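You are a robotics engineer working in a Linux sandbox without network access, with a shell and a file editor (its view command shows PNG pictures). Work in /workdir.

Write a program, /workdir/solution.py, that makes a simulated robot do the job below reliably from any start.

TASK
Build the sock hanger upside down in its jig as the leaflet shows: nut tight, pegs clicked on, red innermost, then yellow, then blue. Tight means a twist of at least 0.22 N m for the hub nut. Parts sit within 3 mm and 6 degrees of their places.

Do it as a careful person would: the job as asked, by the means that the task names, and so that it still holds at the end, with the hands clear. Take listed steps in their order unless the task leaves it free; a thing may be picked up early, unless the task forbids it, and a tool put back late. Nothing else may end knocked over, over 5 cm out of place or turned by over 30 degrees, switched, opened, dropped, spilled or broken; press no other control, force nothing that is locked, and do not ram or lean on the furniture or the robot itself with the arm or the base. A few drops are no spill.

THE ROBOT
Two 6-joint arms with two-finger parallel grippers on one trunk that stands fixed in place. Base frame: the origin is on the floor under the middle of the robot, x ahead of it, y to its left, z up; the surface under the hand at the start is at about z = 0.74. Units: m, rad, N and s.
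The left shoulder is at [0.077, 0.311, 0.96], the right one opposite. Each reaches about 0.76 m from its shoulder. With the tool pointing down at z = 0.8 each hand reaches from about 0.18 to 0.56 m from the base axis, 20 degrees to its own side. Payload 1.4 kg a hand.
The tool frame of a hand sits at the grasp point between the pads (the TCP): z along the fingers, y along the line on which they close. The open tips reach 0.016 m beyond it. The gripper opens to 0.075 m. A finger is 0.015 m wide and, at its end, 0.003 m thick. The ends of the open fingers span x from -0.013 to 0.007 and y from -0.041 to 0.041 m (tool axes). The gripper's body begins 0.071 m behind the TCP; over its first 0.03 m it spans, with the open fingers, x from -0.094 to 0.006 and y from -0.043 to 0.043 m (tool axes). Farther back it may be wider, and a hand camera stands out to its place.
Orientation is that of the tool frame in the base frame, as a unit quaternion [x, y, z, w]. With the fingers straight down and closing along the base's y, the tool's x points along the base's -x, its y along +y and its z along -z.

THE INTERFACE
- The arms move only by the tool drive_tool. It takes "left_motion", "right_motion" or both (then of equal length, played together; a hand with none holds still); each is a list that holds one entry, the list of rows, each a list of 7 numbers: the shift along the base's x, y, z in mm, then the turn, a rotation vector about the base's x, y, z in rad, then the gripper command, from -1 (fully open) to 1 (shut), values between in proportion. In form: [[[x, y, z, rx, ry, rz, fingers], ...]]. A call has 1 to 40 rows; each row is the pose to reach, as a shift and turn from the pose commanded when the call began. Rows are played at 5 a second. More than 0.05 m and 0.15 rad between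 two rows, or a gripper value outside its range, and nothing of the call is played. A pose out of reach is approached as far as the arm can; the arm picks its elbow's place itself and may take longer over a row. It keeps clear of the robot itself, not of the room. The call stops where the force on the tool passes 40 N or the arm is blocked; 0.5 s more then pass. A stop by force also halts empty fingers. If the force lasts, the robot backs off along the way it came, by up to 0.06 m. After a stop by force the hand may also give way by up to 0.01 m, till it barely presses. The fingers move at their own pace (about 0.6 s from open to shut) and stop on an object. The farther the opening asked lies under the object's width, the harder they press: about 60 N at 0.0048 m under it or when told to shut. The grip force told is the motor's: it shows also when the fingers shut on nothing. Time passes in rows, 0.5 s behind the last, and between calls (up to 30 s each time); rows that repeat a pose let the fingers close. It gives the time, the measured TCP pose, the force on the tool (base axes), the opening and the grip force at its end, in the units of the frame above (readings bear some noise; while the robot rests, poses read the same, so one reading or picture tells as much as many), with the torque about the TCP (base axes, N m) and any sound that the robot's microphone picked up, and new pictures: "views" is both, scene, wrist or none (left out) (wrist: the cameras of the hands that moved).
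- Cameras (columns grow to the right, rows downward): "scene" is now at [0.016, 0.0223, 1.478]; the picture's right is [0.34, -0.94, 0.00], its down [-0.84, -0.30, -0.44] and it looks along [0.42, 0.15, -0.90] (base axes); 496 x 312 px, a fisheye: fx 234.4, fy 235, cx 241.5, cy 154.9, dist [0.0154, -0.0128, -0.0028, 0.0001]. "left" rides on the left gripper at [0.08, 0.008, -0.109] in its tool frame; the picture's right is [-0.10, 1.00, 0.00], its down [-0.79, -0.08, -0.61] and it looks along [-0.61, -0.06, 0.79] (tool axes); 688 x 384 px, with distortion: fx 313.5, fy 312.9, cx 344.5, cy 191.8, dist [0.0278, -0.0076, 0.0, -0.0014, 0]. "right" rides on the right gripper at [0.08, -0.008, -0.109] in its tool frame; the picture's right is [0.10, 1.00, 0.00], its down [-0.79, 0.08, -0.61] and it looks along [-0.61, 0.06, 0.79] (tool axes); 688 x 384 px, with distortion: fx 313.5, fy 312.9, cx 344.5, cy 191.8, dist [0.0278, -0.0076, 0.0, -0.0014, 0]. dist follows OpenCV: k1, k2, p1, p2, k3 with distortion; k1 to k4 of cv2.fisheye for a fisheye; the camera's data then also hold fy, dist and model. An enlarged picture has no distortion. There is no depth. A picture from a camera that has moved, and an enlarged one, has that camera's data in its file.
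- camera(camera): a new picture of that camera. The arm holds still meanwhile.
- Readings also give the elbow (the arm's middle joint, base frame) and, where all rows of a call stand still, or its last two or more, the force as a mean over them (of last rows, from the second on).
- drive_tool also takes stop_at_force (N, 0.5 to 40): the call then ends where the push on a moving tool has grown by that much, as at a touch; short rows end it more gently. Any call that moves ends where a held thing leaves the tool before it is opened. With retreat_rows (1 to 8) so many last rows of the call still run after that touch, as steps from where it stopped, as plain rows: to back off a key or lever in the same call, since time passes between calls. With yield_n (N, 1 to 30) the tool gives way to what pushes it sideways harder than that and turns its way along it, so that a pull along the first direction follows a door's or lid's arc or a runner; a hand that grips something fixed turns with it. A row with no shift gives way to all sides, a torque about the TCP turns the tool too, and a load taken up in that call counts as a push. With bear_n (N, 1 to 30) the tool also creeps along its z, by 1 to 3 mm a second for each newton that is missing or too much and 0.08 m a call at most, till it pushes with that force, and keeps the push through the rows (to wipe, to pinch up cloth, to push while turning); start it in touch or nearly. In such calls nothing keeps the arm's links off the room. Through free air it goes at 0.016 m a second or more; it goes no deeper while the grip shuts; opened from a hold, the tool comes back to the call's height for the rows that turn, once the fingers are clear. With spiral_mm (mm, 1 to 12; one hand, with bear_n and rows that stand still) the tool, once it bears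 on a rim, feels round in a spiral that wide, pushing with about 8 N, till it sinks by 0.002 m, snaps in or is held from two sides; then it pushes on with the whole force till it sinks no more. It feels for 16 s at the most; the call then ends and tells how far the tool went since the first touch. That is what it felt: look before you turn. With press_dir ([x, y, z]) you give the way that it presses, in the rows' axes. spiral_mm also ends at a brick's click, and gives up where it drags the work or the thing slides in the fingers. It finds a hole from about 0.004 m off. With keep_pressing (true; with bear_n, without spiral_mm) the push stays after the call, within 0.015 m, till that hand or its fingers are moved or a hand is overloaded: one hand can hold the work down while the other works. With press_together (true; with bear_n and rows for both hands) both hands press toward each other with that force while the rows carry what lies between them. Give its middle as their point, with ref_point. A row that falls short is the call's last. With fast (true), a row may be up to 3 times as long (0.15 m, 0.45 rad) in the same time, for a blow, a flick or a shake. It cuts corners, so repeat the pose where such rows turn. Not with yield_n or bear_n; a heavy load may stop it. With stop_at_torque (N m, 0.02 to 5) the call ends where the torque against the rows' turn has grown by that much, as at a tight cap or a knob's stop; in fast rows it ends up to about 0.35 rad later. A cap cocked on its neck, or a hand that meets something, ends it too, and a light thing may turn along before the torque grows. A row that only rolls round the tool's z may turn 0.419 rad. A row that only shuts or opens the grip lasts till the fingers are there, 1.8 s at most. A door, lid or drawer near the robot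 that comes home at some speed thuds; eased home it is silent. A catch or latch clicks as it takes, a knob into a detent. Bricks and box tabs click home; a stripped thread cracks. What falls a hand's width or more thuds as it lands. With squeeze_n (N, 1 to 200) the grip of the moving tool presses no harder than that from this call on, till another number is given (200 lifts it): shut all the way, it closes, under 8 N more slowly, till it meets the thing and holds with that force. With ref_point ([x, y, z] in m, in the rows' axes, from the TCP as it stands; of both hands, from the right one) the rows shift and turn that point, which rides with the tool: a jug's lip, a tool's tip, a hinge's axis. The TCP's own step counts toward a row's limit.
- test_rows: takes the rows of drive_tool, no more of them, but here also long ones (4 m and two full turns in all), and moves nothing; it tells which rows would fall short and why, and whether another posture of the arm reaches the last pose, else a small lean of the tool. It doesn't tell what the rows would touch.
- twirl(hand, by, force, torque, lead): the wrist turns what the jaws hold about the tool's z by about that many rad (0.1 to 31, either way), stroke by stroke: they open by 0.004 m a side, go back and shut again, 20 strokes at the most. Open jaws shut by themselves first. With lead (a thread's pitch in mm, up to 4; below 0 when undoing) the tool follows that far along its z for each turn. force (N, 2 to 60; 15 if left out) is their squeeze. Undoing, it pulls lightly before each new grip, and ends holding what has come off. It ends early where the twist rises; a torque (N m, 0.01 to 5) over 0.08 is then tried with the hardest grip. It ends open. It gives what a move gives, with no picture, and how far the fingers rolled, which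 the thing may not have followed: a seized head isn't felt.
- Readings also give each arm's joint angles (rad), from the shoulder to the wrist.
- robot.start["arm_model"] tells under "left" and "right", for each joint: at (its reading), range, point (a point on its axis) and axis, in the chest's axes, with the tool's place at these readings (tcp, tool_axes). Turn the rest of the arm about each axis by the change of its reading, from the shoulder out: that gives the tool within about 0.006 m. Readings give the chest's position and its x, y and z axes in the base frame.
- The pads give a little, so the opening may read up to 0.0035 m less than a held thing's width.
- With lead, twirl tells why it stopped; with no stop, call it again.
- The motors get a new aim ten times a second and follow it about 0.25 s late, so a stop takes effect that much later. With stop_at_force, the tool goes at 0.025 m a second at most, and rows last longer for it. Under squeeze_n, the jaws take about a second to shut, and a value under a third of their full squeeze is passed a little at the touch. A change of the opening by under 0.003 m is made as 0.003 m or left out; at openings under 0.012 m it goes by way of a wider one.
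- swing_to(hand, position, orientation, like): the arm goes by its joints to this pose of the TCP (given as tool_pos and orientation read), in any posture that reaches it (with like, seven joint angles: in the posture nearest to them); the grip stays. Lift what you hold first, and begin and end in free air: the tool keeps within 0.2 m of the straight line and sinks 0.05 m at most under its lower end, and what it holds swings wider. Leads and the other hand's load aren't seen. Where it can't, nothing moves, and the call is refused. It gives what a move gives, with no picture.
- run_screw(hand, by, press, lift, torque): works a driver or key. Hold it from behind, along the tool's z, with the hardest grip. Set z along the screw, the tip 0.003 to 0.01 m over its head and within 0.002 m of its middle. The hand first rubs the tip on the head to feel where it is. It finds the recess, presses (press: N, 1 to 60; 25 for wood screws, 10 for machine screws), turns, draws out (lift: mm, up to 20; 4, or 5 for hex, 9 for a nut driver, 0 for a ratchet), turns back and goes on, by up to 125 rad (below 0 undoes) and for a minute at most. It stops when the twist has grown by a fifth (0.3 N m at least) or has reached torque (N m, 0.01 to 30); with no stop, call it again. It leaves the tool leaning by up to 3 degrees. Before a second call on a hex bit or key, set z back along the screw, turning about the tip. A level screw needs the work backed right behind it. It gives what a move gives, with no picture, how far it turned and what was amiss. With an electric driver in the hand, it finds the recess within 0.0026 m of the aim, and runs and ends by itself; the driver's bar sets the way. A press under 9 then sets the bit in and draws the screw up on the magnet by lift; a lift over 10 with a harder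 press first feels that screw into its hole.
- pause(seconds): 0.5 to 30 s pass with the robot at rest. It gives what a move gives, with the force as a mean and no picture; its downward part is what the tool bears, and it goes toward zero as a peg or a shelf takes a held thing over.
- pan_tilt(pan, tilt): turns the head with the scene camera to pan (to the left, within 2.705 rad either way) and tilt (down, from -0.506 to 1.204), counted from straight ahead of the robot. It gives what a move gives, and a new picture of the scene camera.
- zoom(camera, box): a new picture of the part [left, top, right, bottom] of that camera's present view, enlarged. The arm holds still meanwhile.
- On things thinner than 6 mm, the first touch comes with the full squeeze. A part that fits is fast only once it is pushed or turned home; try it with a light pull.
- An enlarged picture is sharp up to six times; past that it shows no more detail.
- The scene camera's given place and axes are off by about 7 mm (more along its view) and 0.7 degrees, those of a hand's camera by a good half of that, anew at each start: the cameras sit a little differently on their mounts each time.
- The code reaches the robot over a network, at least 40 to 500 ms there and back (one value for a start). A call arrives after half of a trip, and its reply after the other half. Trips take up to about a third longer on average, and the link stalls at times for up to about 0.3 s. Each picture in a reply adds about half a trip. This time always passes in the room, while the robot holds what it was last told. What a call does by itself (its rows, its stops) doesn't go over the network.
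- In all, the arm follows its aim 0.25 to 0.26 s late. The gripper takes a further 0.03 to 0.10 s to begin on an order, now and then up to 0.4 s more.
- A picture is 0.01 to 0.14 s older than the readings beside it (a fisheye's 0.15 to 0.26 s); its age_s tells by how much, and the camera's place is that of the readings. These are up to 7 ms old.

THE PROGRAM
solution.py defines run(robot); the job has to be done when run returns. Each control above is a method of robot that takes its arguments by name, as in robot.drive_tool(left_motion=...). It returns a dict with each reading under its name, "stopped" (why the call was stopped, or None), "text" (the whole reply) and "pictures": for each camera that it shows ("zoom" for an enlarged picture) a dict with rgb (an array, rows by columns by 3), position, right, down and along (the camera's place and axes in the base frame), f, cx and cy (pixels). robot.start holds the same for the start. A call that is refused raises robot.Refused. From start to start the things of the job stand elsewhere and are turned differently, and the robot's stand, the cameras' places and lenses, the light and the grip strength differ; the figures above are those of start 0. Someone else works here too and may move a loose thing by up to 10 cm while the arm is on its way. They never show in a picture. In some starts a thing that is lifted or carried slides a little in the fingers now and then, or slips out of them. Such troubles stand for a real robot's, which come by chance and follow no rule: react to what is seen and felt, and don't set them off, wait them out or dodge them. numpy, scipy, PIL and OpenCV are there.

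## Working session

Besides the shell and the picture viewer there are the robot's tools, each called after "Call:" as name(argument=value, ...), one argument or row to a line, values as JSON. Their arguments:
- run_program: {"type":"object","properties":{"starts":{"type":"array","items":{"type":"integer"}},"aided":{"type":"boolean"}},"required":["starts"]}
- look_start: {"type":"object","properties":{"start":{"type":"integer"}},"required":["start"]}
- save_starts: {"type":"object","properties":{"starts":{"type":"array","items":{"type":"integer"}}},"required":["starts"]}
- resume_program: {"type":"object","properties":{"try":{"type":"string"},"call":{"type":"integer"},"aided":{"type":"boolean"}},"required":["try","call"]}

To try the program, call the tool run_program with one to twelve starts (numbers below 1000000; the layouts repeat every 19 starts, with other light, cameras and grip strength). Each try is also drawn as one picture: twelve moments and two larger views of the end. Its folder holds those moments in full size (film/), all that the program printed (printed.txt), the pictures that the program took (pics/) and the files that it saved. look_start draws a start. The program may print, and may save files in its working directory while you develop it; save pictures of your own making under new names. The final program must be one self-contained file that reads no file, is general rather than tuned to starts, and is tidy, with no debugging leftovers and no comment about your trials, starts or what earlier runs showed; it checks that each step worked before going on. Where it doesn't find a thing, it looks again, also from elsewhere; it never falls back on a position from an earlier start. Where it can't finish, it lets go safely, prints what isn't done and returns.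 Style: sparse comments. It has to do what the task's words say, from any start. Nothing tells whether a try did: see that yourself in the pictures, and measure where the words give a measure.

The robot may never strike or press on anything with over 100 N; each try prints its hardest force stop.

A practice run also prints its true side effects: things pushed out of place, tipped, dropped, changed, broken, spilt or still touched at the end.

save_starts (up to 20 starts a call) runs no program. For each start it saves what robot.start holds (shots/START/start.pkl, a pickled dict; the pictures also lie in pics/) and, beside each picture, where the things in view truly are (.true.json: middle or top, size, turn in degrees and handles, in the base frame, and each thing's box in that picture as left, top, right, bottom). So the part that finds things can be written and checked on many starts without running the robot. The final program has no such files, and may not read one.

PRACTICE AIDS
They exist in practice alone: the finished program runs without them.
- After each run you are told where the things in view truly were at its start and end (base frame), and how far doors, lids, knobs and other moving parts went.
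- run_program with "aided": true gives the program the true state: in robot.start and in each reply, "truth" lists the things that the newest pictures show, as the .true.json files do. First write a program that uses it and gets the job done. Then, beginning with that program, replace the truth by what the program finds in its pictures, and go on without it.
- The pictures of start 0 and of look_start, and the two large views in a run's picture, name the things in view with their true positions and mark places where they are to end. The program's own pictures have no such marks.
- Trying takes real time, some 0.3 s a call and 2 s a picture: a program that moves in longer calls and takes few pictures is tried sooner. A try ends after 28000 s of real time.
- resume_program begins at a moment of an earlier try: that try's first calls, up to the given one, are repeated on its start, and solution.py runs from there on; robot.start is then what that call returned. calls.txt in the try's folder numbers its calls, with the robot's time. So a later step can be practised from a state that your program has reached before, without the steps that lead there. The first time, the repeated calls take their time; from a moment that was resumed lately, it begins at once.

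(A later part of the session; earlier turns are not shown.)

View /workdir/v/a.jpg

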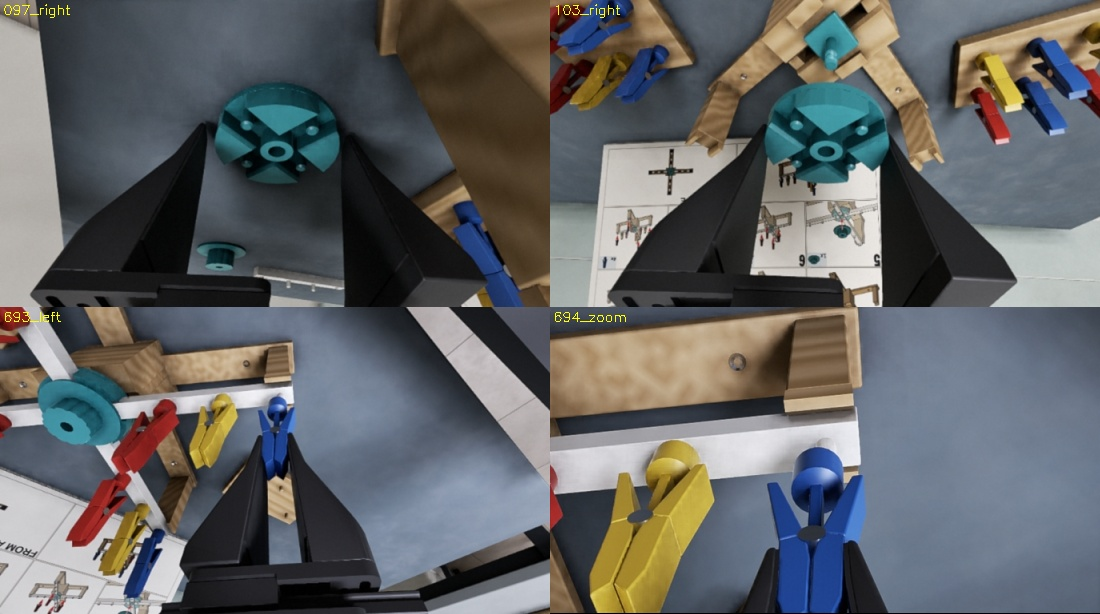

